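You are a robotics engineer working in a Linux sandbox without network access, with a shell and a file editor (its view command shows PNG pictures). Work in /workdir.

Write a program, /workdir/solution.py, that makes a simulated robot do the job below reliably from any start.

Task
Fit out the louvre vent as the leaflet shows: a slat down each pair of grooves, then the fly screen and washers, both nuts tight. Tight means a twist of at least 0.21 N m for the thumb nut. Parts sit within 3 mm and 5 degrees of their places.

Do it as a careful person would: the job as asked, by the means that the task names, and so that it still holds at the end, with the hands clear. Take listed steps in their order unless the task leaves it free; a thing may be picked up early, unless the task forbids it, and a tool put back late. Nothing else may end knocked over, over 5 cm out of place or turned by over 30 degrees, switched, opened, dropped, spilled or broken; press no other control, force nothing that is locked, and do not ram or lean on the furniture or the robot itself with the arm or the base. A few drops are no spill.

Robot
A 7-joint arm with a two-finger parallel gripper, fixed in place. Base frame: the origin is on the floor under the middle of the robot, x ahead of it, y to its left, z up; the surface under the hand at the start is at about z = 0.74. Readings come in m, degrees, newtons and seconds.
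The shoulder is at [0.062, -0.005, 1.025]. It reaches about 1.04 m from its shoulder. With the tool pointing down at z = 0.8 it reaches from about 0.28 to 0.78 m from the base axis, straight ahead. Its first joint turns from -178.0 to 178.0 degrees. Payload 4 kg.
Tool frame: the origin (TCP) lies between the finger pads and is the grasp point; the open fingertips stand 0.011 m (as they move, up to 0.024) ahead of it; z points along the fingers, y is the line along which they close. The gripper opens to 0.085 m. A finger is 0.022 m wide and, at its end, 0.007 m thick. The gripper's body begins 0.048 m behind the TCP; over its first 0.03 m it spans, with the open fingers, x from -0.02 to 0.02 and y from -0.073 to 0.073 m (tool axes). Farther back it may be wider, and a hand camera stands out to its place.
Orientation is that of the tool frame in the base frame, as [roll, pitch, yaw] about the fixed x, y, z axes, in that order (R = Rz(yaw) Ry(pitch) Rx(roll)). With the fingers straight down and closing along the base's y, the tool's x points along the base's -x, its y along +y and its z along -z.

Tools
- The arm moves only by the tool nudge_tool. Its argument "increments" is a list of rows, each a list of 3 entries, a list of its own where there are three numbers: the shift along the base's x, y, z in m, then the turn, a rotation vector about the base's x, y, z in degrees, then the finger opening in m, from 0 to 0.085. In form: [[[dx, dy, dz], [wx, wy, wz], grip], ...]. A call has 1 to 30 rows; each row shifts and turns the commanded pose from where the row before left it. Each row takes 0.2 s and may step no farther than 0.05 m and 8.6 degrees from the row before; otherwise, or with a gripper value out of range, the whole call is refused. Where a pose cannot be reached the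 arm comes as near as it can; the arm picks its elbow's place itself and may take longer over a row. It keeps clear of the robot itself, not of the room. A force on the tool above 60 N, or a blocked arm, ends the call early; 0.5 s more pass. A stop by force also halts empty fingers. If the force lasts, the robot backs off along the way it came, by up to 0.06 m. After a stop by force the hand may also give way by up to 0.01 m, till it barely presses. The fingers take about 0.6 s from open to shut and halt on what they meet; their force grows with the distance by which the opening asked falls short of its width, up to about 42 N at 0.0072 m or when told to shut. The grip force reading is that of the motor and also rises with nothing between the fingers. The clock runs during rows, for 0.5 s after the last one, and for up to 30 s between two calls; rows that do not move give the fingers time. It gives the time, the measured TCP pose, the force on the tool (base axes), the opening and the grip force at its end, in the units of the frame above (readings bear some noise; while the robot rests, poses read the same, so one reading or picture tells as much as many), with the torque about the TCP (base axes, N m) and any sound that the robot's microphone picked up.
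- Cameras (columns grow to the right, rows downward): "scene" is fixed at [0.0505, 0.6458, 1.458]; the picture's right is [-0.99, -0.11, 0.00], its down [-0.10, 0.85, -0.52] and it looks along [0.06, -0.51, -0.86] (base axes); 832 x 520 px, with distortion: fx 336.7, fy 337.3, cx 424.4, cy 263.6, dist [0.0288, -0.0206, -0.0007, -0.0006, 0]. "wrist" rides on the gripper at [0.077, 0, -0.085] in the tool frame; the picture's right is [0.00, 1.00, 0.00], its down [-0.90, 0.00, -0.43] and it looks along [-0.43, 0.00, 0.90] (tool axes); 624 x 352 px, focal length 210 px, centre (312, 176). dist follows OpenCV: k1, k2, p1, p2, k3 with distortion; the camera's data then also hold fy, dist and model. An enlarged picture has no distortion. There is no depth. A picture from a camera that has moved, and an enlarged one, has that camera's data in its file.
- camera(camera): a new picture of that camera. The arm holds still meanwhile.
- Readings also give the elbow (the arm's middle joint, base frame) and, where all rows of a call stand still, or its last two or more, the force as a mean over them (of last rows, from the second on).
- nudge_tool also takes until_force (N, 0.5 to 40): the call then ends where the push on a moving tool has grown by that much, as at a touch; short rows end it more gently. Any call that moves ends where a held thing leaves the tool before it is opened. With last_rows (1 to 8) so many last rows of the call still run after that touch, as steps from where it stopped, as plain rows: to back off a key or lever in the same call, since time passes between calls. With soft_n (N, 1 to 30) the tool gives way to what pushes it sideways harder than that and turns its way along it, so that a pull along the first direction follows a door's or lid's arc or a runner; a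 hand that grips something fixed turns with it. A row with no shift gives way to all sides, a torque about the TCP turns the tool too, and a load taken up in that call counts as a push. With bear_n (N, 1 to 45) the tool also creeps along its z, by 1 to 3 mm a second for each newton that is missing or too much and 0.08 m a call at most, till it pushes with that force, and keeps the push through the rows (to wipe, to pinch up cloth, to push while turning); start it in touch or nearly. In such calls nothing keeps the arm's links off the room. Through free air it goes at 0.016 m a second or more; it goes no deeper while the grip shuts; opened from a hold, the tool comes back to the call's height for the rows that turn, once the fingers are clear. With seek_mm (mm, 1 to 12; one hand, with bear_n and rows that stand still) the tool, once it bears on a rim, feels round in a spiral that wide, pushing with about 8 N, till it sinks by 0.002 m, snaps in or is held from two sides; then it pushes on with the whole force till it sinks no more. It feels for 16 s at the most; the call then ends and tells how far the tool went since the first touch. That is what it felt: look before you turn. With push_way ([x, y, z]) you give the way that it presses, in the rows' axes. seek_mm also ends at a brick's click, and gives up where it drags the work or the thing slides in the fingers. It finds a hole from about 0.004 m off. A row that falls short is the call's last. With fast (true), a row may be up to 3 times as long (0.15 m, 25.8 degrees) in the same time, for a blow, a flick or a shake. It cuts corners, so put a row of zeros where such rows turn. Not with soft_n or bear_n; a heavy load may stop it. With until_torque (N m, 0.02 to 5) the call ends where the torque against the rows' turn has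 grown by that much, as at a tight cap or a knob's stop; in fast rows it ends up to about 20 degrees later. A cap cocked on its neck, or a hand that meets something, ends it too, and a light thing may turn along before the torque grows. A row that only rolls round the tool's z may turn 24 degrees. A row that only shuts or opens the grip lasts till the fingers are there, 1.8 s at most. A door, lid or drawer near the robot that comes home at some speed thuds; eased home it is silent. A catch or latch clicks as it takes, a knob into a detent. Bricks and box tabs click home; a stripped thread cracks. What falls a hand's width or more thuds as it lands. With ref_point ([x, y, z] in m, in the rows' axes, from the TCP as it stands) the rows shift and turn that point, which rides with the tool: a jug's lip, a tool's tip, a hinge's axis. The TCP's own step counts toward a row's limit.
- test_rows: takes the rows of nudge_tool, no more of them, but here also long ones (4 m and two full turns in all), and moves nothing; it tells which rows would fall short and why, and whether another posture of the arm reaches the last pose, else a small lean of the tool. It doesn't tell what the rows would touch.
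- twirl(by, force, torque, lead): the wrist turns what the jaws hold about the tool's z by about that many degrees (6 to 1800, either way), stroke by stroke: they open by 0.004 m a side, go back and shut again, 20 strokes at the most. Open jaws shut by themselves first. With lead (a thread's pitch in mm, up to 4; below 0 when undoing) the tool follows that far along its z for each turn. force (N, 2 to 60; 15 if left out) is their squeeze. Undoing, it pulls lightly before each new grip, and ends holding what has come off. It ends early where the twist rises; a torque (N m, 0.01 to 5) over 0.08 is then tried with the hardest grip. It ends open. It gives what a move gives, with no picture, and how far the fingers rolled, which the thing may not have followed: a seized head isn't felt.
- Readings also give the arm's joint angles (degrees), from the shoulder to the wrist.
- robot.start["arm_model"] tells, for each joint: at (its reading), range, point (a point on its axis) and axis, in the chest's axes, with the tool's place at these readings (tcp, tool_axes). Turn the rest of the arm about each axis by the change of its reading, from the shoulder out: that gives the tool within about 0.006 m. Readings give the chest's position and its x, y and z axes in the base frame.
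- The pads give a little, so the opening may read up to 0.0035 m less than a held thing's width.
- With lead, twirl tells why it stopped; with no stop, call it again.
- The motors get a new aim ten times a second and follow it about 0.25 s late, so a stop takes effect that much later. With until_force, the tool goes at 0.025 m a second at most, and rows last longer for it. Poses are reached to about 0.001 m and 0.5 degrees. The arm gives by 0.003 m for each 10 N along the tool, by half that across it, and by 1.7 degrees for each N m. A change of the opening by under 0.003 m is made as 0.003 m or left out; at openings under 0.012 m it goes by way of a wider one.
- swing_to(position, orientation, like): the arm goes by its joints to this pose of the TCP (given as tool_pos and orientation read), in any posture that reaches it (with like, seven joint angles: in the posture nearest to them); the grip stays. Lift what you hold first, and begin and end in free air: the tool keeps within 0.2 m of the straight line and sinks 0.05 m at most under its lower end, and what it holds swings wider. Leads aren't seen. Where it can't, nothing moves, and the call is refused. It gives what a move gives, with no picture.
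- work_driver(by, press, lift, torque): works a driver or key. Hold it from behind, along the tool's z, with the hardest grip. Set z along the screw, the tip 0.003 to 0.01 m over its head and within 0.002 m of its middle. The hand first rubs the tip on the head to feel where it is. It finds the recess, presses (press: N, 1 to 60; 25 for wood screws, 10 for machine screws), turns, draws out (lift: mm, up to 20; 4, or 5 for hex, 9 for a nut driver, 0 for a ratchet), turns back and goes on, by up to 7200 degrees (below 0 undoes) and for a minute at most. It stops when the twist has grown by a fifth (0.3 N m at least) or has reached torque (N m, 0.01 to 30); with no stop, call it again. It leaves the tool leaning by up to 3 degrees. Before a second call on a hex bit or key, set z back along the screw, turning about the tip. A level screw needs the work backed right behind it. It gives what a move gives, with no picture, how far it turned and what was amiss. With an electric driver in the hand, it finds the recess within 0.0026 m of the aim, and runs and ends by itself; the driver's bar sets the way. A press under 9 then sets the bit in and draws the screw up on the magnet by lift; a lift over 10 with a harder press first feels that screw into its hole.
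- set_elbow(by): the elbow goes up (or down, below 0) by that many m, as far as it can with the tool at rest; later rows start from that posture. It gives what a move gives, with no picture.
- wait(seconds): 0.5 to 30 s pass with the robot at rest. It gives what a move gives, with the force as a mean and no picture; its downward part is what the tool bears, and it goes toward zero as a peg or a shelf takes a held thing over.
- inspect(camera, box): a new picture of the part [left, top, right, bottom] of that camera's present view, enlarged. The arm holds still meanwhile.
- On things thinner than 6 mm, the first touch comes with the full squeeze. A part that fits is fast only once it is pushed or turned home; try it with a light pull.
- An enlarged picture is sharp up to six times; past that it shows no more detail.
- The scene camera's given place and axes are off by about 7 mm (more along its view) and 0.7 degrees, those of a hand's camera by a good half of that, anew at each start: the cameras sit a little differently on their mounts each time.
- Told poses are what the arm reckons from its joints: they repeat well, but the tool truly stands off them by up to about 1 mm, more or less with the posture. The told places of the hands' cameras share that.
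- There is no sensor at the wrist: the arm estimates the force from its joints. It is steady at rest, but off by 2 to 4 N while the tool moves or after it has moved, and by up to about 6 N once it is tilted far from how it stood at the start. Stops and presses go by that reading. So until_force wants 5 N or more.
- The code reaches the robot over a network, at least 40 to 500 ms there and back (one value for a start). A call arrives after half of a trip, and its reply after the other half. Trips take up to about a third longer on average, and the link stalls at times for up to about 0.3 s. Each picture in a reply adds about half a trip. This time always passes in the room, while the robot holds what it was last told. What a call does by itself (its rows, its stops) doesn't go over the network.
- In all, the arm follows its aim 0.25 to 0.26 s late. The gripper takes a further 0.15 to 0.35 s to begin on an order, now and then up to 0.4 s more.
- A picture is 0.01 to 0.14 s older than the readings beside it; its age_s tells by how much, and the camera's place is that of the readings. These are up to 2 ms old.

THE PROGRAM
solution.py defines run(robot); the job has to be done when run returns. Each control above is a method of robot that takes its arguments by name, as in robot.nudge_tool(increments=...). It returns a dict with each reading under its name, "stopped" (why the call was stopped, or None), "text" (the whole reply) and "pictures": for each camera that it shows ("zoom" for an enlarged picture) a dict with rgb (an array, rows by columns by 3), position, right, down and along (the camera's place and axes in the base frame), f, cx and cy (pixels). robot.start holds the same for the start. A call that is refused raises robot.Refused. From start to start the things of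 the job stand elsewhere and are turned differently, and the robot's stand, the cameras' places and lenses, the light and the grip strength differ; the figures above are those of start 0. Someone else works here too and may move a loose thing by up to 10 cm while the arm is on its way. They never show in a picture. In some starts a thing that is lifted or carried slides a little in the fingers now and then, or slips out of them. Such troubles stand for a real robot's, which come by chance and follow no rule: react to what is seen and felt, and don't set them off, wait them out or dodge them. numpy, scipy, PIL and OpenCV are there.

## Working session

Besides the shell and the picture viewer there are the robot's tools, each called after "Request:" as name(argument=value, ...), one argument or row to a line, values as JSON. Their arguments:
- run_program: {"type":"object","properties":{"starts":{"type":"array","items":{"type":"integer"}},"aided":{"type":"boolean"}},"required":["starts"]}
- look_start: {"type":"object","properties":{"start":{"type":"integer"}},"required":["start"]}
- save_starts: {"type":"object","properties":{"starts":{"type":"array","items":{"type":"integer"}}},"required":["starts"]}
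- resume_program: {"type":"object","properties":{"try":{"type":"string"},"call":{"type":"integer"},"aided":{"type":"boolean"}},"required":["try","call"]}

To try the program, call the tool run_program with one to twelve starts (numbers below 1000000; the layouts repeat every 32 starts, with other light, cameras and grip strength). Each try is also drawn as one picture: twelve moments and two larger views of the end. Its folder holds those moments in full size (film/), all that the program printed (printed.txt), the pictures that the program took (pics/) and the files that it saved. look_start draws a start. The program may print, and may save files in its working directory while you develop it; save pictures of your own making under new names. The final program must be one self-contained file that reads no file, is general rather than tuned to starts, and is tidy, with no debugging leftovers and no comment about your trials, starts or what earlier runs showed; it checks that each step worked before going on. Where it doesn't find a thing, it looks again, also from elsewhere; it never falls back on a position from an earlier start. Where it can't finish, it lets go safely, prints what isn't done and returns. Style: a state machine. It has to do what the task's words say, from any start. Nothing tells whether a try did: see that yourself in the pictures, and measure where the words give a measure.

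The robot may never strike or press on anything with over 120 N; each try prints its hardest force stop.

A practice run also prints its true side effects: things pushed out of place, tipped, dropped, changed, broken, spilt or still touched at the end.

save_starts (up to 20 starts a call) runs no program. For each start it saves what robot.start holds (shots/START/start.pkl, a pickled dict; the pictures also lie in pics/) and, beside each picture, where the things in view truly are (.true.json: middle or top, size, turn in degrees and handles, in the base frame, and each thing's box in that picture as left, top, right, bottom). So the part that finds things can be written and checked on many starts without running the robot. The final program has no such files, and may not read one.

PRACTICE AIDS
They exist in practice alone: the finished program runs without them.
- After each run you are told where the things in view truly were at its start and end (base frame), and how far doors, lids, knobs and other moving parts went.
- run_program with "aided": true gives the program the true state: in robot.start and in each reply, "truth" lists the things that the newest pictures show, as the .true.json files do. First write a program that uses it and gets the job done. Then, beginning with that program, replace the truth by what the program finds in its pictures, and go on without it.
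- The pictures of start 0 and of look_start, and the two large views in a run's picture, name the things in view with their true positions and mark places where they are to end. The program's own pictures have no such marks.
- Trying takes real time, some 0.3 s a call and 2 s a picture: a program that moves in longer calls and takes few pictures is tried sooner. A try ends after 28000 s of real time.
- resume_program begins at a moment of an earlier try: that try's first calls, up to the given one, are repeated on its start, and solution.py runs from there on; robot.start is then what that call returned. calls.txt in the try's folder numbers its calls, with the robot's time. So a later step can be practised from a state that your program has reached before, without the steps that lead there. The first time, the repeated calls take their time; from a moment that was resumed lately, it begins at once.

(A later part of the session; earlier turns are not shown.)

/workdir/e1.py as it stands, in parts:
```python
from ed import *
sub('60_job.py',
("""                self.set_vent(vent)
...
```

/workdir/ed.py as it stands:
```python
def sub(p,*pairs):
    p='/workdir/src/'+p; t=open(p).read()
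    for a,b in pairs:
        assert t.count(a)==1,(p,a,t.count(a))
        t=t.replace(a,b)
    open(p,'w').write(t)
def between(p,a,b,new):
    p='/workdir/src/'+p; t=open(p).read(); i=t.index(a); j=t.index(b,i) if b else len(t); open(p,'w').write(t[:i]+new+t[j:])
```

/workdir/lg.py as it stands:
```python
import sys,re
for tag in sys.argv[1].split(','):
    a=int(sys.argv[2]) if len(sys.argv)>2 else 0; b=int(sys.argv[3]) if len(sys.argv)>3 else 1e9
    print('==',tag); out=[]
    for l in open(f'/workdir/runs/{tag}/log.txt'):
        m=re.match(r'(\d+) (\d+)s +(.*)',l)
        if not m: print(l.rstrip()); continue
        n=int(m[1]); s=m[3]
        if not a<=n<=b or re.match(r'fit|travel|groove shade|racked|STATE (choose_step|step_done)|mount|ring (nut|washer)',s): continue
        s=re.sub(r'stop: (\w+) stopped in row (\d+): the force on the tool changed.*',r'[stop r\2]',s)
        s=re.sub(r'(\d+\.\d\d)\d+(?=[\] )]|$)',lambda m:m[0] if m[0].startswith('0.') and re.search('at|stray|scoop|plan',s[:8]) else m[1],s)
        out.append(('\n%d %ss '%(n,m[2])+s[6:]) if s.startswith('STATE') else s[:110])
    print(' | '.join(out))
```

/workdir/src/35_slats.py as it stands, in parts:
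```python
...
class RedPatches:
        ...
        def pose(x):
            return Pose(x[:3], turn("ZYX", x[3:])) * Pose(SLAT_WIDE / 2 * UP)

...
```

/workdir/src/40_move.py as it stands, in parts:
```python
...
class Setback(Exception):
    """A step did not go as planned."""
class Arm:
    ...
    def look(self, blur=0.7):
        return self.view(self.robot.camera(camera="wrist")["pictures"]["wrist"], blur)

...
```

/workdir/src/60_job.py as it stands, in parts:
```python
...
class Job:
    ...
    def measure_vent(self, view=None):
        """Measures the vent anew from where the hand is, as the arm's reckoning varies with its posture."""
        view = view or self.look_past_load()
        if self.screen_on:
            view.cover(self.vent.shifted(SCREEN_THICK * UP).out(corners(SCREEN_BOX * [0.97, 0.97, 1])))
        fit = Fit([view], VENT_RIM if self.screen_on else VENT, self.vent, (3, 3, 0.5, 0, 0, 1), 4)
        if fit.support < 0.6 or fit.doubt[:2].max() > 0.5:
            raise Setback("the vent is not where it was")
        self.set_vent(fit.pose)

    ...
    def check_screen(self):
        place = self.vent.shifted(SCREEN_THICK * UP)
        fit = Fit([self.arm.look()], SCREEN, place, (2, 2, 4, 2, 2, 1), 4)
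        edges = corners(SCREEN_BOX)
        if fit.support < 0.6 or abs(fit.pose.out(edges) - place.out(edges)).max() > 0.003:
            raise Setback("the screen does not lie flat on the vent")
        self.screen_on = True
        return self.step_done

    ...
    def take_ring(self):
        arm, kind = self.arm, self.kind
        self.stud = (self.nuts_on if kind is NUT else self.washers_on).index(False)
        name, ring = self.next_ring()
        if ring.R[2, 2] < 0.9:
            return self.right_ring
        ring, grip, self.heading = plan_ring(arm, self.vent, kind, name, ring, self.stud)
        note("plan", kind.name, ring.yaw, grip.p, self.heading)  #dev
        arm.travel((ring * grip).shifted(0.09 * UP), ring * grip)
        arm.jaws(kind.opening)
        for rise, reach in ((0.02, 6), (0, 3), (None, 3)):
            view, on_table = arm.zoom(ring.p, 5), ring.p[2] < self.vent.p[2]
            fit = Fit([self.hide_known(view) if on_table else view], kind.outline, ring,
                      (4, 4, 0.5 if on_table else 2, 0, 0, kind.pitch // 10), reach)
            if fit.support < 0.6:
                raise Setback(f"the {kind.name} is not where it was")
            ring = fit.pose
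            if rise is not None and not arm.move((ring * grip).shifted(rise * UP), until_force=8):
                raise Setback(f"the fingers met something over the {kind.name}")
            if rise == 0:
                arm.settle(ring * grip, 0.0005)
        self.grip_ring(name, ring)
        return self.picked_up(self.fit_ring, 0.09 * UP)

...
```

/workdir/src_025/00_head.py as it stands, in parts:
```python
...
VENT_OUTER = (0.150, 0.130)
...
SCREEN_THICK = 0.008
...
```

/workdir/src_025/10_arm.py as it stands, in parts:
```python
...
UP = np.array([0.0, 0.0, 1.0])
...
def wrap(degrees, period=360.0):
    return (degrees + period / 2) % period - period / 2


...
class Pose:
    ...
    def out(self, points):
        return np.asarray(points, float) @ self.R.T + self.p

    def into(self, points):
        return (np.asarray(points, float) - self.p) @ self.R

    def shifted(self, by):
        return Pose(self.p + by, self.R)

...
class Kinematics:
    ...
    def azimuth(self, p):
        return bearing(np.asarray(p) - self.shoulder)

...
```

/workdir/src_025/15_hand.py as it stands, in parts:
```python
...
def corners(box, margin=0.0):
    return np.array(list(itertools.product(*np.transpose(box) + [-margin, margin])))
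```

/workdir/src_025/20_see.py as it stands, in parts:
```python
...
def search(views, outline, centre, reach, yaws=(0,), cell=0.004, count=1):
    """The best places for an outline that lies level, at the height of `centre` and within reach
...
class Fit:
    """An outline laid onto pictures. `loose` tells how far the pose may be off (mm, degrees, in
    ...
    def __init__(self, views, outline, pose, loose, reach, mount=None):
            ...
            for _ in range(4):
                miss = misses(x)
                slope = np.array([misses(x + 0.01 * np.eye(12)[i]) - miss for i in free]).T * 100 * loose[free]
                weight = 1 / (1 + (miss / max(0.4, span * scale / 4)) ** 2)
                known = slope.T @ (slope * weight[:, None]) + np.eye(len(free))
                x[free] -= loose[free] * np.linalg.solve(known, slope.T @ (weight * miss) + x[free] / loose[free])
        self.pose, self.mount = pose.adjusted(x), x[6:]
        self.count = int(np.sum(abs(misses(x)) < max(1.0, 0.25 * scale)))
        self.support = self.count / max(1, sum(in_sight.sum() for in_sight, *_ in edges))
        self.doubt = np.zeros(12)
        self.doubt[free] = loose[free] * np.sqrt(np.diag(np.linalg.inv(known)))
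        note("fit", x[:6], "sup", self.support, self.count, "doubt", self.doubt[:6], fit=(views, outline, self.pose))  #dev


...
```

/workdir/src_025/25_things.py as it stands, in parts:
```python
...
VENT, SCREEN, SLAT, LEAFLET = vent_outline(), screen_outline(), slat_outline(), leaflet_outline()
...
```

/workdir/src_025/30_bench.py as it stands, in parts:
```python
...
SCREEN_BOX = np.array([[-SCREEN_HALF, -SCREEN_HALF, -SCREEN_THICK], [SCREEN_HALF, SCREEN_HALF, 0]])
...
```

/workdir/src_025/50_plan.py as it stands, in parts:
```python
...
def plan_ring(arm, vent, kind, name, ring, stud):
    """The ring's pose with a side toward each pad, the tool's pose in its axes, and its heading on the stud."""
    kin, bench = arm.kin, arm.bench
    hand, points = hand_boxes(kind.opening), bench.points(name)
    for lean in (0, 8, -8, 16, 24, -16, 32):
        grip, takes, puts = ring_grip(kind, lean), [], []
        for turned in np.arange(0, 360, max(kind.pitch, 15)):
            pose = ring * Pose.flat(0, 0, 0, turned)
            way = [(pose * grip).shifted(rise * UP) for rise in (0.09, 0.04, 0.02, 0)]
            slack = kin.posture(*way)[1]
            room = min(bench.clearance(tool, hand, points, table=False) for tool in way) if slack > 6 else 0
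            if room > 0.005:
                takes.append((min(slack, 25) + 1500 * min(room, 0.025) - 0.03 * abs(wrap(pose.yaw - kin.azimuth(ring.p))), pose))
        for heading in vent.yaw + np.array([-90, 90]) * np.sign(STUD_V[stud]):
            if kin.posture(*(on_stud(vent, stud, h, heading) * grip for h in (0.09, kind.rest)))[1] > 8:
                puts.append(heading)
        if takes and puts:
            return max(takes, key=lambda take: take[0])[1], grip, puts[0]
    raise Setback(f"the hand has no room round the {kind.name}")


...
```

View /workdir/v1.png

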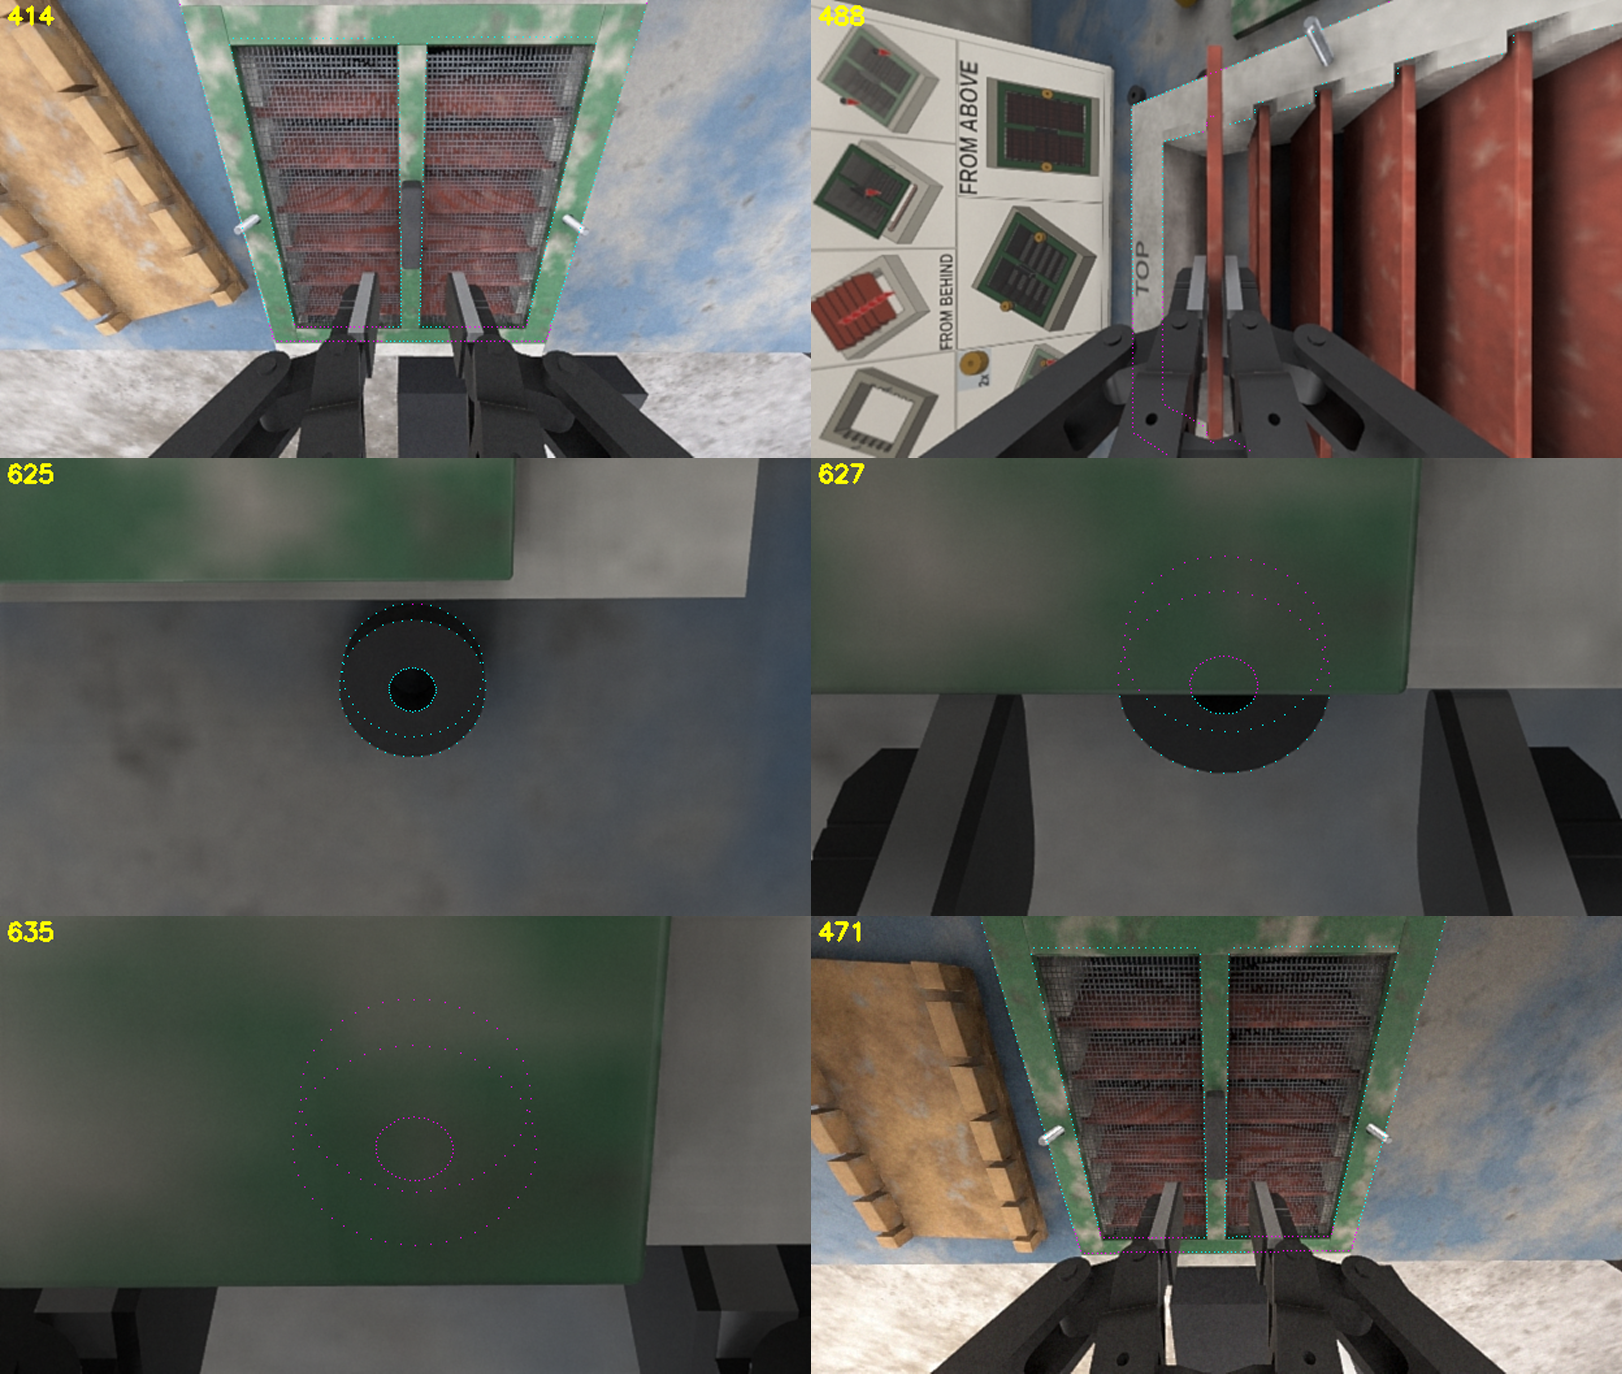

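```bash
cd /workdir; cat runs/02[3-6]_*/log.txt | grep " measure_vent" | python3 -c "
import sys,re,numpy as np
A=[]
for l in sys.stdin:
    m=re.search(r'fit \[(.*?)\] sup (\S+) (\d+) doubt \[(.*?)\]',l)
    if m: A.append([*map(float,m[1].split()),float(m[2]),int(m[3]),*map(float,m[4].split())])
A=np.array(A); print(len(A))
for n,c in (('sup',6),('count',7),('du',8),('dv',9)): print(n,np.percentile(A[:,c],[0,0.5,2,10,50,90,98,99.5,100]))
print('shift',np.percentile(abs(A[:,:2]),[50,90,99,100],axis=0).T)
"
cat > e2.py <<'EOF'
from ed import *
sub('20_see.py',
("""        self.support = self.count / max(1, sum(in_sight.sum() for in_sight, *_ in edges))
""","""        self.in_sight = sum(in_sight.sum() for in_sight, *_ in edges)
        self.support = self.count / max(1, self.in_sight)
"""))
sub('60_job.py',
("fit.doubt[:2].max() > 0.5:","fit.doubt[:2].max() > 0.8:"),
("""        place = self.vent.shifted(SCREEN_THICK * UP)
        fit = Fit([self.arm.look()], SCREEN, place, (2, 2, 4, 2, 2, 1), 4)
        edges = corners(SCREEN_BOX)
        if fit.support < 0.6 or abs(fit.pose.out(edges) - place.out(edges)).max() > 0.003:
""","""        \"\"\"The screen can only lie flat on the vent if the studs have gone through its holes.\"\"\"
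        place = self.vent.shifted(SCREEN_THICK * UP)
        fit = Fit([self.arm.look()], SCREEN, place, (0.5, 1, 4, 2, 2, 0.5), 4)
        edges = corners(SCREEN_BOX)
        if fit.support < 0.6 or abs(fit.pose.out(edges) - place.out(edges))[:, 2].max() > 0.003:
"""),
("""            if fit.support < 0.6:
                raise Setback(f"the {kind.name} is not where it was")
            ring = fit.pose
""","""            if fit.in_sight > 25:              # else the vent hides it from here
                if fit.support < 0.6:
                    raise Setback(f"the {kind.name} is not where it was")
                ring = fit.pose
"""))
sub('50_plan.py',
("""                takes.append((min(slack, 25) + 1500 * min(room, 0.025) - 0.03 * abs(wrap(pose.yaw - kin.azimuth(ring.p))), pose))
""","""                hidden = np.all(abs(vent.into(pose.out([0.06, 0, 0]))[:2]) < VENT_OUTER)     # from the camera
                turning = abs(wrap(pose.yaw - kin.azimuth(ring.p)))
                takes.append((min(slack, 25) + 1500 * min(room, 0.025) - 0.03 * turning - 15 * hidden, pose))
"""))
EOF
python e2.py; cat src/15_hand.py; cat src/10_arm.py | sed -n 1,134p
```

```text
1028
sup [0.61 0.69 0.73 0.83 0.98 1.   1.   1.   1.  ]
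count [ 65.     79.135  97.    133.    237.    446.    462.38  466.865 470.   ]
du [0.06   0.06   0.06   0.07   0.11   0.24   0.3746 0.45   0.53  ]
dv [0.08   0.09   0.1    0.1    0.13   0.22   0.3546 0.41   0.43  ]
shift [[0.235  0.663  1.1546 1.47  ]
 [0.21   0.61   1.09   1.72  ]]
# ---------------------------------------------------------------- the hand's shape

CAMERA_LEAN = 25.5                             # with this lean the camera looks straight down
CAMERA = Pose([0.0768, 0.0, -0.0847], turn("y", -CAMERA_LEAN) @ turn("z", 90))


def fingertip(gap):
    """How far the fingertips stand ahead of the TCP."""
    return float(np.interp(gap, [0.025, 0.04, 0.06, 0.085], [0.024, 0.0223, 0.0185, 0.011]))


def finger_boxes(gap):
    """The fingers and their links as boxes (lower and upper corner, tool axes)."""
    tip, inner = fingertip(gap), gap / 2
    left = [[[-0.011, inner, tip - 0.020], [0.011, inner + 0.008, tip]],
            [[-0.011, inner, tip - 0.038], [0.011, inner + 0.013, tip - 0.020]],
            [[-0.014, inner, tip - 0.046], [0.014, inner + 0.024, tip - 0.038]],
            [[-0.020, inner, tip - 0.058], [0.020, inner + 0.033, tip - 0.046]],
            [[-0.020, 0.0, tip - 0.072], [0.020, min(inner + 0.046, 0.075), tip - 0.058]],
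            [[-0.020, 0.0, -0.078], [0.020, 0.064 + 0.12 * gap, -0.048]]]
    return np.vstack([left, np.sort(np.array(left) * [1, -1, 1], 1)])


def hand_boxes(gap):
    """All of the hand up to the wrist: fingers, body, camera and forward arm link."""
    return np.vstack([finger_boxes(gap),
                      [[[-0.038, -0.055, -0.110], [0.038, 0.055, -0.072]],
                       [[-0.055, -0.045, -0.150], [0.045, 0.045, -0.110]],
                       [[0.060, -0.018, -0.118], [0.100, 0.018, -0.078]],
                       [[0.000, -0.047, -0.200], [0.085, 0.047, -0.135]],
                       [[-0.047, -0.047, -0.360], [0.047, 0.047, -0.150]]]])


def corners(box, margin=0.0):
    return np.array(list(itertools.product(*np.transpose(box) + [-margin, margin])))
# ---------------------------------------------------------------- geometry

UP = np.array([0.0, 0.0, 1.0])


def unit(v):
    v = np.asarray(v, float)
    return v / np.linalg.norm(v, axis=-1, keepdims=True)


def turn(axis, degrees):
    return Rotation.from_euler(axis, degrees, degrees=True).as_matrix()


def rotvec(matrix):
    return Rotation.from_matrix(matrix).as_rotvec(degrees=True)


def from_rotvec(degrees):
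    return Rotation.from_rotvec(degrees, degrees=True).as_matrix()


def wrap(degrees, period=360.0):
    return (degrees + period / 2) % period - period / 2


def bearing(v):
    return float(np.degrees(np.arctan2(v[1], v[0])))


def along_bearing(degrees):
    return turn("z", degrees)[:, 0]


def hand_axes(heading, lean=0.0):
    """Fingers down, the camera side toward `heading`, the tips leaned that way."""
    return turn("z", heading) @ turn("y", -lean) @ np.diag([1.0, -1.0, -1.0])


class Pose:
    """A place `p` and the axes `R` that stand there."""

    def __init__(self, p, R=None):
        self.p = np.array(p, float)
        self.R = np.eye(3) if R is None else np.array(R, float)

    @staticmethod
    def flat(x, y, z, yaw):
        return Pose([x, y, z], turn("z", yaw))

    def __mul__(self, other):
        return Pose(self.out(other.p), self.R @ other.R)

    def inverse(self):
        return Pose(-self.p @ self.R, self.R.T)

    def out(self, points):
        return np.asarray(points, float) @ self.R.T + self.p

    def into(self, points):
        return (np.asarray(points, float) - self.p) @ self.R

    def shifted(self, by):
        return Pose(self.p + by, self.R)

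    def adjusted(self, x):
        """Shifted by x[:3] (mm) and turned by x[3:6] (degrees) in its own axes."""
        return self * Pose(np.asarray(x[:3]) * 1e-3, from_rotvec(x[3:6]))

    @property
    def yaw(self):
        return bearing(self.R[:, 0])


# ---------------------------------------------------------------- the arm's reach

class Kinematics:
    """The arm as shoulder, elbow and wrist, sized from the robot's own model."""

    TWISTS = np.arange(-90.0, 91.0, 10.0)      # of the third joint, which swings the elbow aside

    def __init__(self, start):
        model = start["arm_model"]
        points = np.array(model["point"]) + start["chest position"]
        self.shoulder = np.array([points[0, 0], points[0, 1], points[1, 2]])
        self.upper = np.linalg.norm(points[3] - points[1])
        self.fore = np.linalg.norm(points[5] - points[3])
        self.hand = np.linalg.norm(np.array(model["tcp"]) + start["chest position"] - points[5])
        self.limit = np.array(model["range"])[:, 1]

    def azimuth(self, p):
        return bearing(np.asarray(p) - self.shoulder)

    def postures(self, pose):
        """For each twist: the joint angles that reach a pose, and their slack, the degrees left
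        to a joint's limit, to a straightened joint or to an elbow that swings low or behind."""
        reach = pose.p - self.hand * pose.R[:, 2] - self.shoulder
        fold = (reach @ reach - self.upper ** 2 - self.fore ** 2) / (2 * self.upper * self.fore)
        bend, twist = np.arccos(np.clip(fold, -1, 1)), np.radians(self.TWISTS)
        aside = -self.fore * np.sin(bend) * np.sin(twist)
        ahead = np.sqrt(np.maximum(reach[:2] @ reach[:2] - aside ** 2, 0))
        pan = np.arctan2(reach[1], reach[0]) - np.arctan2(aside, ahead)
        tilt = np.arctan2(ahead, reach[2]) - np.arctan2(self.fore * np.sin(bend) * np.cos(twist),
                                                        self.upper + self.fore * np.cos(bend))
        upper = Rotation.from_euler("ZYZ", np.c_[pan, tilt, -twist]).as_matrix()
        M = (upper @ turn("y", np.degrees(bend))).transpose(0, 2, 1) @ (pose.R * [-1, -1, 1])
        q = np.degrees(np.c_[pan, tilt, twist, bend + 0 * twist, -np.arctan2(M[:, 1, 2], M[:, 0, 2]),
                             np.arccos(np.clip(M[:, 2, 2], -1, 1)), -np.arctan2(M[:, 2, 1], -M[:, 2, 0])])
        room = (self.limit - np.abs(q)) * [1, 1, 1, 2, 1, 1, 1]
        elbow = self.upper * upper[:, :, 2]
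        return q, np.c_[room, q[:, 3] - 10, q[:, 5], 300 * (elbow[:, ::2] - [-0.1, 0.05]), 300 * ahead - 30].min(1)

    def choices(self, *poses):
        """The postures at the first pose, each with the slack that it keeps through all the poses."""
        every = [self.postures(pose) for pose in poses]
        first = every[0][0]
        return first, np.min([np.where(np.abs(q - first).max(1) > 150, -90.0, slack) for q, slack in every], 0)

    def posture(self, *poses):
        """The best of those postures, and its slack."""
        q, slack = self.choices(*poses)
        best = np.argmax(self.merit(slack))
        return q[best], slack[best]

    def merit(self, slack):
        return np.minimum(slack, 25) - 0.08 * abs(self.TWISTS)

    def tool(self, q):
        R = turn("ZYZ", [q[0], q[1], -q[2]])
        p = self.shoulder + self.upper * R[:, 2]
        R = R @ turn("y", q[3])
        p = p + self.fore * R[:, 2]
        R = R @ turn("ZYZ", [-q[4], q[5], -q[6]])
        return Pose(p + self.hand * R[:, 2], R @ np.diag([-1.0, -1.0, 1.0]))
```

```bash
cd /workdir; python - <<'EOF'
from ed import *
sub('60_job.py',("if fit.support < 0.6 or fit.doubt[:2].max() > 0.8:","if fit.support < 0.5 or fit.doubt[:2].max() > 0.8:"))
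EOF
python build.py dev; python lg.py 026_start62 | grep -A9 "slipped" | cut -c1-250;  python lg.py 026_start64 | grep -A4 "slipped" | cut -c1-250; python lg.py 026_start65 | grep -A4 "slipped" | cut -c1-250; python lg.py 026_start60 | grep -m1 -A6 "slipped" | cut -c1-250
```

```text
2022 lines
508 1068s fit_ring | stop: swing_to the held thing left the tool; the commanded pose is now the measured one | SETBACK the part slipped out of the fingers | DROP at [0.5570 -0.1544 0.8698] lifted [-0.0321 0.1571 0.1048] fit_ring | 
509 1072s recover | 
511 1074s find_vent | 
515 1080s find_rings | 
520 1087s take_ring | 
520 1087s right_ring | gripped 0.02 | 
527 1103s set_ring_down | SETBACK the nut had toppled, and has been turned | 
532 1117s recover | 
534 1120s find_vent | 
540 1134s find_rings | 
568 936s take_ring | plan washer -30.00 [0.0000 0.0000 0.0180] -89.86 | gripped 0.02 | stop: nudge_tool stopped in row 4: the held thing left the tool; the commanded pose is now the measured one | SETBACK the part slipped out of the fingers | DROP at
582 975s recover | 
584 977s find_vent | 
588 983s find_rings | 
596 992s take_ring | plan washer 0.0000 [0.0000 0.0000 0.0180] -89.85 | gripped 0.02 | 
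482 793s fit_ring | stop: swing_to the held thing left the tool; the commanded pose is now the measured one | SETBACK the part slipped out of the fingers | DROP at [0.7140 -0.0288 0.8575] lifted [-0.0065 0.0094 0.0924] fit_ring | 
483 795s recover | 
485 797s find_vent | 
490 807s find_rings | 
497 814s take_ring | plan nut -152.52 [0.0000 0.0000 0.0094] -90.03 | gripped 0.02 | 
43 110s take_slat | stop: nudge_tool stopped in row 4: the held thing left the tool; the commanded pose is now the measured one | SETBACK the part slipped out of the fingers | DROP at [0.3335 0.5085 0.8630] lifted [-0.0002 0.0009 0.0501] carry_slat |
60 143s recover | 
62 146s find_vent | 
66 153s find_slats | hidden () | red at [0.3225 0.5247 0.7704] 0.3312 | stray [0.3318 0.5105 0.7879 -83.95 -6.74 4.17] -10019.00 0.9087 0.0329 | slats 5 1 | 
98 247s choose_slat | plan 0 slat loose 5 (20 0.0000 0.0160 0 0.0260 34.30 105.84) | 
98 247s take_stray | scoop 0.0059 [0.6000 -0.3000 -1.60] | scoop 0.0059 [0.8000 -0.2000 -1.70] | 
110 284s carry_slat | slat shift -1.63 | 
```

Request:
run_program(
  starts=[76,77,78,79,80,81,82,83,84,85,86,87],
  aided=true,
)

```text
start 76: the program ran to its end; ended at 1269 s after 570 calls; force stops 0; side effects: none; picture: runs/027_start76/film.png
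truly, at the start (base frame, m): louvre slat middle [0.338, 0.468, 0.775], turned -87.0 degrees; louvre slat middle [0.383, 0.47, 0.775], turned -87.0 degrees; louvre slat middle [0.429, 0.473, 0.775], turned -87.0 degrees; louvre slat middle [0.475, 0.476, 0.775], turned -87.0 degrees; louvre slat middle [0.521, 0.478, 0.775], turned -87.0 degrees; louvre slat middle [0.567, 0.481, 0.775], turned -87.0 degrees; fly screen middle [0.419, -0.096, 0.755], turned -2.0 degrees; rubber washer middle [0.632, 0.075, 0.744], turned -122.0 degrees; rubber washer middle [0.503, -0.278, 0.744], turned 88.0 degrees; thumb nut middle [0.702, -0.074, 0.748], turned 38.0 degrees; thumb nut middle [0.642, 0.184, 0.748], turned -76.0 degrees
truly, at the end (base frame, m): louvre slat middle [0.365, 0.2, 0.77], turned 90.0 degrees; louvre slat middle [0.399, 0.201, 0.77], turned 90.0 degrees; louvre slat middle [0.433, 0.201, 0.77], turned 90.0 degrees; louvre slat middle [0.467, 0.201, 0.77], turned 90.0 degrees; louvre slat middle [0.501, 0.201, 0.77], turned 90.0 degrees; louvre slat middle [0.535, 0.201, 0.77], turned 90.0 degrees; fly screen middle [0.451, 0.2, 0.81], turned -90.0 degrees; rubber washer middle [0.45, 0.087, 0.807], turned -156.0 degrees; thumb nut middle [0.45, 0.314, 0.819], turned 52.0 degrees; thumb nut middle [0.45, 0.086, 0.819], turned 3.0 degrees; louvre frame middle [0.45, 0.2, 0.782], turned -90.0 degrees; slat rack middle [0.452, 0.474, 0.753], turned -87.0 degrees
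done: six slats, the fly screen and both washers are in place, and both nuts are tight

start 77: the program ran to its end; ended at 1904 s after 870 calls; force stops 0; side effects: none; picture: runs/027_start77/film.png
truly, at the start (base frame, m): louvre slat middle [0.313, 0.432, 0.775], turned -66.0 degrees; louvre slat middle [0.355, 0.45, 0.775], turned -66.0 degrees; louvre slat middle [0.397, 0.468, 0.775], turned -66.0 degrees; louvre slat middle [0.439, 0.487, 0.775], turned -66.0 degrees; louvre slat middle [0.481, 0.505, 0.775], turned -66.0 degrees; louvre slat middle [0.524, 0.523, 0.775], turned -66.0 degrees; fly screen middle [0.406, -0.255, 0.755], turned -69.0 degrees; rubber washer middle [0.634, 0.197, 0.744], turned 175.0 degrees; rubber washer middle [0.604, -0.168, 0.744], turned 160.0 degrees; thumb nut middle [0.628, -0.288, 0.748], turned 117.0 degrees; thumb nut middle [0.616, -0.1, 0.748], turned 42.0 degrees; louvre frame middle [0.45, 0.15, 0.782], turned -90.0 degrees
truly, at the end (base frame, m): louvre slat middle [0.365, 0.149, 0.77], turned -90.0 degrees; louvre slat middle [0.399, 0.15, 0.77], turned 90.0 degrees; louvre slat middle [0.433, 0.15, 0.77], turned 90.0 degrees; louvre slat middle [0.467, 0.149, 0.77], turned 90.0 degrees; louvre slat middle [0.501, 0.151, 0.77], turned 90.0 degrees; louvre slat middle [0.535, 0.15, 0.77], turned 90.0 degrees; fly screen middle [0.45, 0.151, 0.81], turned -90.0 degrees; rubber washer middle [0.45, 0.036, 0.807], turned -122.0 degrees; thumb nut middle [0.45, 0.036, 0.819], turned -159.0 degrees; thumb nut middle [0.45, 0.264, 0.819], turned -64.0 degrees; louvre frame middle [0.45, 0.15, 0.782], turned -90.0 degrees; slat rack middle [0.418, 0.478, 0.753], turned -66.0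 degrees; leaflet middle [0.8, 0.096, 0.873], turned -95.0 degrees
setback: the part slipped out of the fingers
setback: the slat does not enter its grooves
setback: the washer is not where it was
done: six slats, the fly screen and both washers are in place, and both nuts are tight

start 78: the program ran to its end; ended at 1413 s after 602 calls; force stops 0; side effects: none; picture: runs/027_start78/film.png
truly, at the start (base frame, m): louvre slat middle [0.401, 0.33, 0.775], turned -82.0 degrees; louvre slat middle [0.447, 0.337, 0.775], turned -82.0 degrees; louvre slat middle [0.493, 0.343, 0.775], turned -82.0 degrees; louvre slat middle [0.538, 0.349, 0.775], turned -82.0 degrees; louvre slat middle [0.584, 0.355, 0.775], turned -82.0 degrees; louvre slat middle [0.629, 0.362, 0.775], turned -82.0 degrees; fly screen middle [0.546, -0.313, 0.755], turned 103.0 degrees; rubber washer middle [0.762, 0.115, 0.744], turned -72.0 degrees; rubber washer middle [0.769, -0.236, 0.744], turned 154.0 degrees; thumb nut middle [0.784, -0.303, 0.748], turned -165.0 degrees; thumb nut middle [0.778, -0.088, 0.748], turned -113.0 degrees; louvre frame middle [0.55, 0.05, 0.782], turned -90.0 degrees
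truly, at the end (base frame, m): louvre slat middle [0.465, 0.05, 0.77], turned 90.0 degrees; louvre slat middle [0.499, 0.05, 0.77], turned 90.0 degrees; louvre slat middle [0.533, 0.05, 0.77], turned 90.0 degrees; louvre slat middle [0.567, 0.05, 0.77], turned 90.0 degrees; louvre slat middle [0.601, 0.05, 0.77], turned 90.0 degrees; louvre slat middle [0.635, 0.05, 0.77], turned 90.0 degrees; fly screen middle [0.55, 0.05, 0.81], turned 90.0 degrees; rubber washer middle [0.549, -0.063, 0.807], turned -85.0 degrees; thumb nut middle [0.55, -0.064, 0.819], turned -63.0 degrees; thumb nut middle [0.55, 0.164, 0.819], turned 112.0 degrees; louvre frame middle [0.55, 0.05, 0.782], turned -90.0 degrees; slat rack middle [0.515, 0.346, 0.753], turned -82.0 degrees
done: six slats, the fly screen and both washers are in place, and both nuts are tight

start 79: the program ran to its end; ended at 2225 s after 1230 calls; force stops 0; side effects: none; picture: runs/027_start79/film.png
truly, at the start (base frame, m): louvre slat middle [0.434, 0.501, 0.775], turned -94.0 degrees; louvre slat middle [0.48, 0.498, 0.775], turned -94.0 degrees; louvre slat middle [0.526, 0.495, 0.775], turned -94.0 degrees; louvre slat middle [0.572, 0.492, 0.775], turned -94.0 degrees; louvre slat middle [0.617, 0.488, 0.775], turned -94.0 degrees; louvre slat middle [0.663, 0.485, 0.775], turned -94.0 degrees; fly screen middle [0.467, -0.124, 0.755], turned 99.0 degrees; rubber washer middle [0.65, -0.226, 0.744], turned -30.0 degrees; rubber washer middle [0.682, 0.271, 0.744], turned -37.0 degrees; thumb nut middle [0.687, 0.121, 0.748], turned 6.0 degrees; thumb nut middle [0.671, -0.112, 0.748], turned -119.0 degrees; louvre frame middle [0.5, 0.2, 0.782], turned -90.0 degrees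; slat rack middle [0.549, 0.493, 0.753], turned -94.0 degrees
truly, at the end (base frame, m): louvre slat middle [0.415, 0.201, 0.77], turned 90.0 degrees; louvre slat middle [0.449, 0.201, 0.77], turned 90.0 degrees; louvre slat middle [0.483, 0.2, 0.77], turned 90.0 degrees; louvre slat middle [0.517, 0.2, 0.77], turned 90.0 degrees; louvre slat middle [0.551, 0.2, 0.77], turned 90.0 degrees; louvre slat middle [0.585, 0.201, 0.77], turned 90.0 degrees; fly screen middle [0.5, 0.2, 0.81], turned 90.0 degrees; rubber washer middle [0.499, 0.086, 0.807], turned 73.0 degrees; thumb nut middle [0.5, 0.314, 0.819], turned -95.0 degrees; thumb nut middle [0.5, 0.086, 0.819], turned -33.0 degrees; louvre frame middle [0.5, 0.2, 0.782], turned -90.0 degrees; slat rack middle [0.549, 0.493, 0.753], turned -94.0 degrees; leaflet middle [0.846, 0.18, 0.873], turned -89.0 degrees
setback: the slat does not enter its grooves
setback: the slat does not enter its grooves
setback: the slat does not enter its grooves
setback: the slat does not enter its grooves
setback: the slat does not enter its grooves
setback: the slat does not enter its grooves
setback: the slat does not enter its grooves
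done: six slats, the fly screen and both washers are in place, and both nuts are tight

start 80: the program ran to its end; ended at 1171 s after 526 calls; force stops 0; side effects: none; picture: runs/027_start80/film.png
truly, at the start (base frame, m): louvre slat middle [0.409, 0.399, 0.775], turned -77.0 degrees; louvre slat middle [0.454, 0.409, 0.775], turned -77.0 degrees; louvre slat middle [0.499, 0.419, 0.775], turned -77.0 degrees; louvre slat middle [0.544, 0.429, 0.775], turned -77.0 degrees; louvre slat middle [0.589, 0.439, 0.775], turned -77.0 degrees; louvre slat middle [0.634, 0.449, 0.775], turned -77.0 degrees; fly screen middle [0.437, -0.193, 0.755], turned -88.0 degrees; rubber washer middle [0.669, -0.167, 0.744], turned -10.0 degrees; thumb nut middle [0.617, -0.307, 0.748], turned -136.0 degrees; thumb nut middle [0.712, -0.226, 0.748], turned 117.0 degrees; louvre frame middle [0.5, 0.1, 0.782], turned -90.0 degrees
truly, at the end (base frame, m): louvre slat middle [0.415, 0.101, 0.77], turned 90.0 degrees; louvre slat middle [0.449, 0.099, 0.77], turned 90.0 degrees; louvre slat middle [0.483, 0.1, 0.77], turned 90.0 degrees; louvre slat middle [0.517, 0.1, 0.77], turned 90.0 degrees; louvre slat middle [0.551, 0.1, 0.77], turned 90.0 degrees; louvre slat middle [0.585, 0.1, 0.77], turned 90.0 degrees; fly screen middle [0.499, 0.1, 0.81], turned -90.0 degrees; rubber washer middle [0.5, -0.013, 0.807], turned 96.0 degrees; thumb nut middle [0.5, -0.014, 0.819], turned -39.0 degrees; thumb nut middle [0.5, 0.214, 0.819], turned 24.0 degrees; louvre frame middle [0.5, 0.1, 0.782], turned -90.0 degrees; slat rack middle [0.521, 0.424, 0.753], turned -77.0 degrees; leaflet middle [0.852, 0.116, 0.873], turned -94.0 degrees
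done: six slats, the fly screen and both washers are in place, and both nuts are tight

start 81: the program ran to its end; ended at 1242 s after 525 calls; force stops 0; side effects: none; picture: runs/027_start81/film.png
truly, at the start (base frame, m): louvre slat middle [0.374, 0.392, 0.775], turned -66.0 degrees; louvre slat middle [0.416, 0.41, 0.775], turned -66.0 degrees; louvre slat middle [0.459, 0.429, 0.775], turned -66.0 degrees; louvre slat middle [0.501, 0.447, 0.775], turned -66.0 degrees; louvre slat middle [0.543, 0.465, 0.775], turned -66.0 degrees; louvre slat middle [0.585, 0.484, 0.775], turned -66.0 degrees; fly screen middle [0.416, -0.21, 0.755], turned -102.0 degrees; rubber washer middle [0.634, -0.127, 0.744], turned -19.0 degrees; rubber washer middle [0.636, 0.248, 0.744], turned -128.0 degrees; thumb nut middle [0.574, -0.021, 0.748], turned -121.0 degrees; thumb nut middle [0.628, -0.287, 0.748], turned -102.0 degrees; louvre frame middle [0.45, 0.15, 0.782], turned -90.0 degrees; slat rack middle [0.48, 0.438, 0.753], turned -66.0 degrees; leaflet middle [0.79, 0.183, 0.873], turned -87.0 degrees
truly, at the end (base frame, m): louvre slat middle [0.365, 0.15, 0.77], turned 90.0 degrees; louvre slat middle [0.399, 0.149, 0.77], turned 90.0 degrees; louvre slat middle [0.433, 0.151, 0.77], turned 90.0 degrees; louvre slat middle [0.467, 0.15, 0.77], turned 90.0 degrees; louvre slat middle [0.501, 0.15, 0.77], turned 90.0 degrees; louvre slat middle [0.535, 0.15, 0.77], turned 90.0 degrees; fly screen middle [0.45, 0.15, 0.81], turned -90.0 degrees; rubber washer middle [0.449, 0.036, 0.807], turned -36.0 degrees; thumb nut middle [0.45, 0.264, 0.819], turned -155.0 degrees; thumb nut middle [0.45, 0.036, 0.819], turned -6.0 degrees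; louvre frame middle [0.45, 0.15, 0.782], turned -90.0 degrees; slat rack middle [0.479, 0.437, 0.753], turned -66.0 degrees; leaflet middle [0.79, 0.183, 0.873], turned -87.0 degrees
done: six slats, the fly screen and both washers are in place, and both nuts are tight

start 82: the program ran to its end; ended at 1353 s after 617 calls; force stops 0; side effects: none; picture: runs/027_start82/film.png
truly, at the start (base frame, m): louvre slat middle [0.279, 0.328, 0.775], turned -90.0 degrees; louvre slat middle [0.325, 0.328, 0.775], turned -90.0 degrees; louvre slat middle [0.371, 0.328, 0.775], turned -90.0 degrees; louvre slat middle [0.417, 0.328, 0.775], turned -90.0 degrees; louvre slat middle [0.463, 0.328, 0.775], turned -90.0 degrees; louvre slat middle [0.509, 0.328, 0.775], turned -90.0 degrees; fly screen middle [0.4, -0.288, 0.755], turned 172.0 degrees; rubber washer middle [0.7, -0.169, 0.744], turned 20.0 degrees; rubber washer middle [0.648, -0.057, 0.744], turned 163.0 degrees; thumb nut middle [0.584, -0.114, 0.748], turned -80.0 degrees; thumb nut middle [0.647, -0.149, 0.748], turned -176.0 degrees; slat rack middle [0.394, 0.328, 0.753], turned -90.0 degrees; louvre frame middle [0.45, 0.05, 0.782], turned -90.0 degrees
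truly, at the end (base frame, m): louvre slat middle [0.501, 0.05, 0.77], turned 90.0 degrees; louvre slat middle [0.467, 0.051, 0.77], turned 90.0 degrees; louvre slat middle [0.433, 0.05, 0.77], turned 90.0 degrees; louvre slat middle [0.399, 0.05, 0.77], turned 90.0 degrees; louvre slat middle [0.365, 0.05, 0.77], turned 90.0 degrees; louvre slat middle [0.535, 0.05, 0.77], turned 90.0 degrees; fly screen middle [0.449, 0.05, 0.81], turned 90.0 degrees; rubber washer middle [0.45, -0.064, 0.807], turned -111.0 degrees; rubber washer middle [0.449, 0.163, 0.807], turned -113.0 degrees; thumb nut middle [0.45, -0.064, 0.819], turned 88.0 degrees; thumb nut middle [0.45, 0.164, 0.819], turned -88.0 degrees; louvre frame middle [0.45, 0.05, 0.782], turned -90.0 degrees; slat rack middle [0.394, 0.328, 0.753], turned -90.0 degrees; leaflet middle [0.792, 0.08, 0.873], turned -92.0 degrees
setback: the part slipped out of the fingers
done: six slats, the fly screen and both washers are in place, and both nuts are tight

start 83: the program ran to its end; ended at 1394 s after 577 calls; force stops 0; side effects: none; picture: runs/027_start83/film.png
truly, at the start (base frame, m): louvre slat middle [0.379, 0.419, 0.775], turned -106.0 degrees; louvre slat middle [0.423, 0.406, 0.775], turned -106.0 degrees; louvre slat middle [0.467, 0.393, 0.775], turned -106.0 degrees; louvre slat middle [0.511, 0.38, 0.775], turned -106.0 degrees; louvre slat middle [0.555, 0.367, 0.775], turned -106.0 degrees; louvre slat middle [0.599, 0.354, 0.775], turned -106.0 degrees; fly screen middle [0.459, -0.215, 0.755], turned -177.0 degrees; rubber washer middle [0.646, 0.142, 0.744], turned -83.0 degrees; rubber washer middle [0.633, -0.21, 0.744], turned -6.0 degrees; thumb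 nut middle [0.731, -0.186, 0.748], turned 2.0 degrees; thumb nut middle [0.763, -0.293, 0.748], turned 130.0 degrees; louvre frame middle [0.45, 0.1, 0.782], turned -90.0 degrees
truly, at the end (base frame, m): louvre slat middle [0.365, 0.1, 0.77], turned 90.0 degrees; louvre slat middle [0.399, 0.1, 0.77], turned 90.0 degrees; louvre slat middle [0.433, 0.1, 0.77], turned 90.0 degrees; louvre slat middle [0.467, 0.1, 0.77], turned 90.0 degrees; louvre slat middle [0.501, 0.1, 0.77], turned 90.0 degrees; louvre slat middle [0.535, 0.101, 0.77], turned 90.0 degrees; fly screen middle [0.449, 0.1, 0.81], turned -90.0 degrees; rubber washer middle [0.45, -0.013, 0.807], turned 103.0 degrees; thumb nut middle [0.45, 0.214, 0.819], turned -97.0 degrees; thumb nut middle [0.45, -0.014, 0.819], turned -127.0 degrees; louvre frame middle [0.45, 0.1, 0.782], turned -90.0 degrees; slat rack middle [0.488, 0.387, 0.753], turned -106.0 degrees; leaflet middle [0.778, 0.166, 0.873], turned -89.0 degrees
done: six slats, the fly screen and both washers are in place, and both nuts are tight

start 84: the program ran to its end; ended at 1359 s after 527 calls; force stops 0; side effects: none; picture: runs/027_start84/film.png
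truly, at the start (base frame, m): louvre slat middle [0.413, 0.459, 0.775], turned -93.0 degrees; louvre slat middle [0.459, 0.457, 0.775], turned -93.0 degrees; louvre slat middle [0.505, 0.455, 0.775], turned -93.0 degrees; louvre slat middle [0.551, 0.453, 0.775], turned -93.0 degrees; louvre slat middle [0.596, 0.451, 0.775], turned -93.0 degrees; louvre slat middle [0.642, 0.449, 0.775], turned -93.0 degrees; fly screen middle [0.506, -0.241, 0.755], turned 1.0 degrees; rubber washer middle [0.572, -0.017, 0.744], turned 85.0 degrees; rubber washer middle [0.72, -0.094, 0.744], turned -6.0 degrees; thumb nut middle [0.762, -0.319, 0.748], turned 136.0 degrees; thumb nut middle [0.669, -0.091, 0.748], turned 89.0 degrees; louvre frame middle [0.55, 0.15, 0.782], turned -90.0 degrees
truly, at the end (base frame, m): louvre slat middle [0.533, 0.15, 0.77], turned 90.0 degrees; louvre slat middle [0.465, 0.15, 0.77], turned 90.0 degrees; louvre slat middle [0.499, 0.15, 0.77], turned 90.0 degrees; louvre slat middle [0.567, 0.151, 0.77], turned 90.0 degrees; louvre slat middle [0.601, 0.151, 0.77], turned 90.0 degrees; louvre slat middle [0.635, 0.151, 0.77], turned 90.0 degrees; fly screen middle [0.55, 0.151, 0.81], turned 90.0 degrees; rubber washer middle [0.549, 0.037, 0.807], turned -112.0 degrees; thumb nut middle [0.55, 0.036, 0.819], turned -122.0 degrees; thumb nut middle [0.55, 0.264, 0.819], turned -3.0 degrees; louvre frame middle [0.55, 0.15, 0.782], turned -90.0 degrees; slat rack middle [0.528, 0.454, 0.753], turned -93.0 degrees; leaflet middle [0.86, 0.203, 0.873], turned -91.0 degrees
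done: six slats, the fly screen and both washers are in place, and both nuts are tight

start 85: the program ran to its end; ended at 1578 s after 614 calls; force stops 0; side effects: none; picture: runs/027_start85/film.png
truly, at the start (base frame, m): louvre slat middle [0.373, 0.389, 0.775], turned -96.0 degrees; louvre slat middle [0.419, 0.384, 0.775], turned -96.0 degrees; louvre slat middle [0.464, 0.379, 0.775], turned -96.0 degrees; louvre slat middle [0.51, 0.374, 0.775], turned -96.0 degrees; louvre slat middle [0.556, 0.369, 0.775], turned -96.0 degrees; louvre slat middle [0.602, 0.365, 0.775], turned -96.0 degrees; fly screen middle [0.457, -0.26, 0.755], turned -169.0 degrees; rubber washer middle [0.76, -0.265, 0.744], turned 134.0 degrees; rubber washer middle [0.735, -0.372, 0.744], turned 21.0 degrees; thumb nut middle [0.659, -0.201, 0.748], turned 73.0 degrees; thumb nut middle [0.622, -0.082, 0.748], turned 7.0 degrees; louvre frame middle [0.5, 0.1, 0.782], turned -90.0 degrees
truly, at the end (base frame, m): louvre slat middle [0.415, 0.1, 0.77], turned 90.0 degrees; louvre slat middle [0.449, 0.1, 0.77], turned 90.0 degrees; louvre slat middle [0.483, 0.101, 0.77], turned 90.0 degrees; louvre slat middle [0.517, 0.1, 0.77], turned 90.0 degrees; louvre slat middle [0.551, 0.1, 0.77], turned 90.0 degrees; louvre slat middle [0.585, 0.101, 0.77], turned 90.0 degrees; fly screen middle [0.499, 0.101, 0.81], turned -90.0 degrees; rubber washer middle [0.5, -0.013, 0.807], turned -156.0 degrees; thumb nut middle [0.5, 0.214, 0.819], turned -5.0 degrees; thumb nut middle [0.5, -0.014, 0.819], turned 176.0 degrees; louvre frame middle [0.5, 0.1, 0.782], turned -90.0 degrees; slat rack middle [0.487, 0.377, 0.753], turned -96.0 degrees; leaflet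 middle [0.846, 0.017, 0.873], turned -90.0 degrees
done: six slats, the fly screen and both washers are in place, and both nuts are tight

start 86: the program ran to its end; ended at 1959 s after 1020 calls; force stops 0; side effects: none; picture: runs/027_start86/film.png
truly, at the start (base frame, m): louvre slat middle [0.37, 0.486, 0.775], turned -101.0 degrees; louvre slat middle [0.415, 0.478, 0.775], turned -101.0 degrees; louvre slat middle [0.46, 0.469, 0.775], turned -101.0 degrees; louvre slat middle [0.506, 0.46, 0.775], turned -101.0 degrees; louvre slat middle [0.551, 0.451, 0.775], turned -101.0 degrees; louvre slat middle [0.596, 0.442, 0.775], turned -101.0 degrees; fly screen middle [0.448, -0.182, 0.755], turned 2.0 degrees; rubber washer middle [0.683, 0.177, 0.744], turned -119.0 degrees; rubber washer middle [0.613, -0.057, 0.744], turned -29.0 degrees; thumb nut middle [0.638, -0.216, 0.748], turned -3.0 degrees; thumb nut middle [0.618, -0.344, 0.748], turned 150.0 degrees; louvre frame middle [0.5, 0.15, 0.782], turned -90.0 degrees; slat rack middle [0.483, 0.464, 0.753], turned -101.0 degrees
truly, at the end (base frame, m): louvre slat middle [0.415, 0.15, 0.77], turned 90.0 degrees; louvre slat middle [0.449, 0.15, 0.77], turned 90.0 degrees; louvre slat middle [0.551, 0.15, 0.77], turned 90.0 degrees; louvre slat middle [0.483, 0.149, 0.77], turned 90.0 degrees; louvre slat middle [0.517, 0.15, 0.77], turned 90.0 degrees; louvre slat middle [0.585, 0.15, 0.77], turned 90.0 degrees; fly screen middle [0.5, 0.151, 0.81], turned 90.0 degrees; rubber washer middle [0.5, 0.036, 0.807], turned -22.0 degrees; thumb nut middle [0.5, 0.264, 0.819], turned -96.0 degrees; thumb nut middle [0.5, 0.036, 0.819], turned 145.0 degrees; louvre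 frame middle [0.5, 0.15, 0.782], turned -90.0 degrees; slat rack middle [0.483, 0.464, 0.753], turned -101.0 degrees; leaflet middle [0.831, 0.213, 0.873], turned -89.0 degrees
setback: the part slipped out of the fingers
setback: the part slipped out of the fingers
setback: the nut had toppled, and has been turned
setback: the nut had toppled, and has been turned
done: six slats, the fly screen and both washers are in place, and both nuts are tight

start 87: the program ran to its end; ended at 1816 s after 971 calls; force stops 0; side effects: none; picture: runs/027_start87/film.png
truly, at the start (base frame, m): louvre slat middle [0.314, 0.425, 0.775], turned -104.0 degrees; louvre slat middle [0.359, 0.414, 0.775], turned -104.0 degrees; louvre slat middle [0.403, 0.403, 0.775], turned -104.0 degrees; louvre slat middle [0.448, 0.392, 0.775], turned -104.0 degrees; louvre slat middle [0.493, 0.381, 0.775], turned -104.0 degrees; louvre slat middle [0.537, 0.37, 0.775], turned -104.0 degrees; fly screen middle [0.395, -0.184, 0.755], turned -90.0 degrees; rubber washer middle [0.585, -0.272, 0.744], turned 115.0 degrees; rubber washer middle [0.645, 0.123, 0.744], turned 115.0 degrees; thumb nut middle [0.649, -0.271, 0.748], turned -1.0 degrees; thumb nut middle [0.713, -0.252, 0.748], turned -163.0 degrees; slat rack middle [0.426, 0.398, 0.753], turned -104.0 degrees; louvre frame middle [0.45, 0.1, 0.782], turned -90.0 degrees
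truly, at the end (base frame, m): louvre slat middle [0.535, 0.1, 0.77], turned 90.0 degrees; louvre slat middle [0.365, 0.101, 0.77], turned 90.0 degrees; louvre slat middle [0.399, 0.1, 0.77], turned 90.0 degrees; louvre slat middle [0.433, 0.101, 0.77], turned 90.0 degrees; louvre slat middle [0.467, 0.1, 0.77], turned 90.0 degrees; louvre slat middle [0.501, 0.099, 0.77], turned 90.0 degrees; fly screen middle [0.449, 0.1, 0.81], turned -90.0 degrees; rubber washer middle [0.45, -0.013, 0.807], turned -126.0 degrees; thumb nut middle [0.45, 0.214, 0.819], turned -67.0 degrees; thumb nut middle [0.45, -0.014, 0.819], turned -64.0 degrees; louvre frame middle [0.45, 0.1, 0.782], turned -90.0 degrees; slat rack middle [0.426, 0.398, 0.753], turned -104.0 degrees; leaflet middle [0.8, 0.107, 0.873], turned -87.0 degrees
setback: the part slipped out of the fingers
setback: the part slipped out of the fingers
setback: no washer is to be seen
setback: no washer is to be seen
setback: no washer is to be seen
setback: the washer is not where it was
setback: the part slipped out of the fingers
done: six slats, the fly screen and both washers are in place, and both nuts are tight
```

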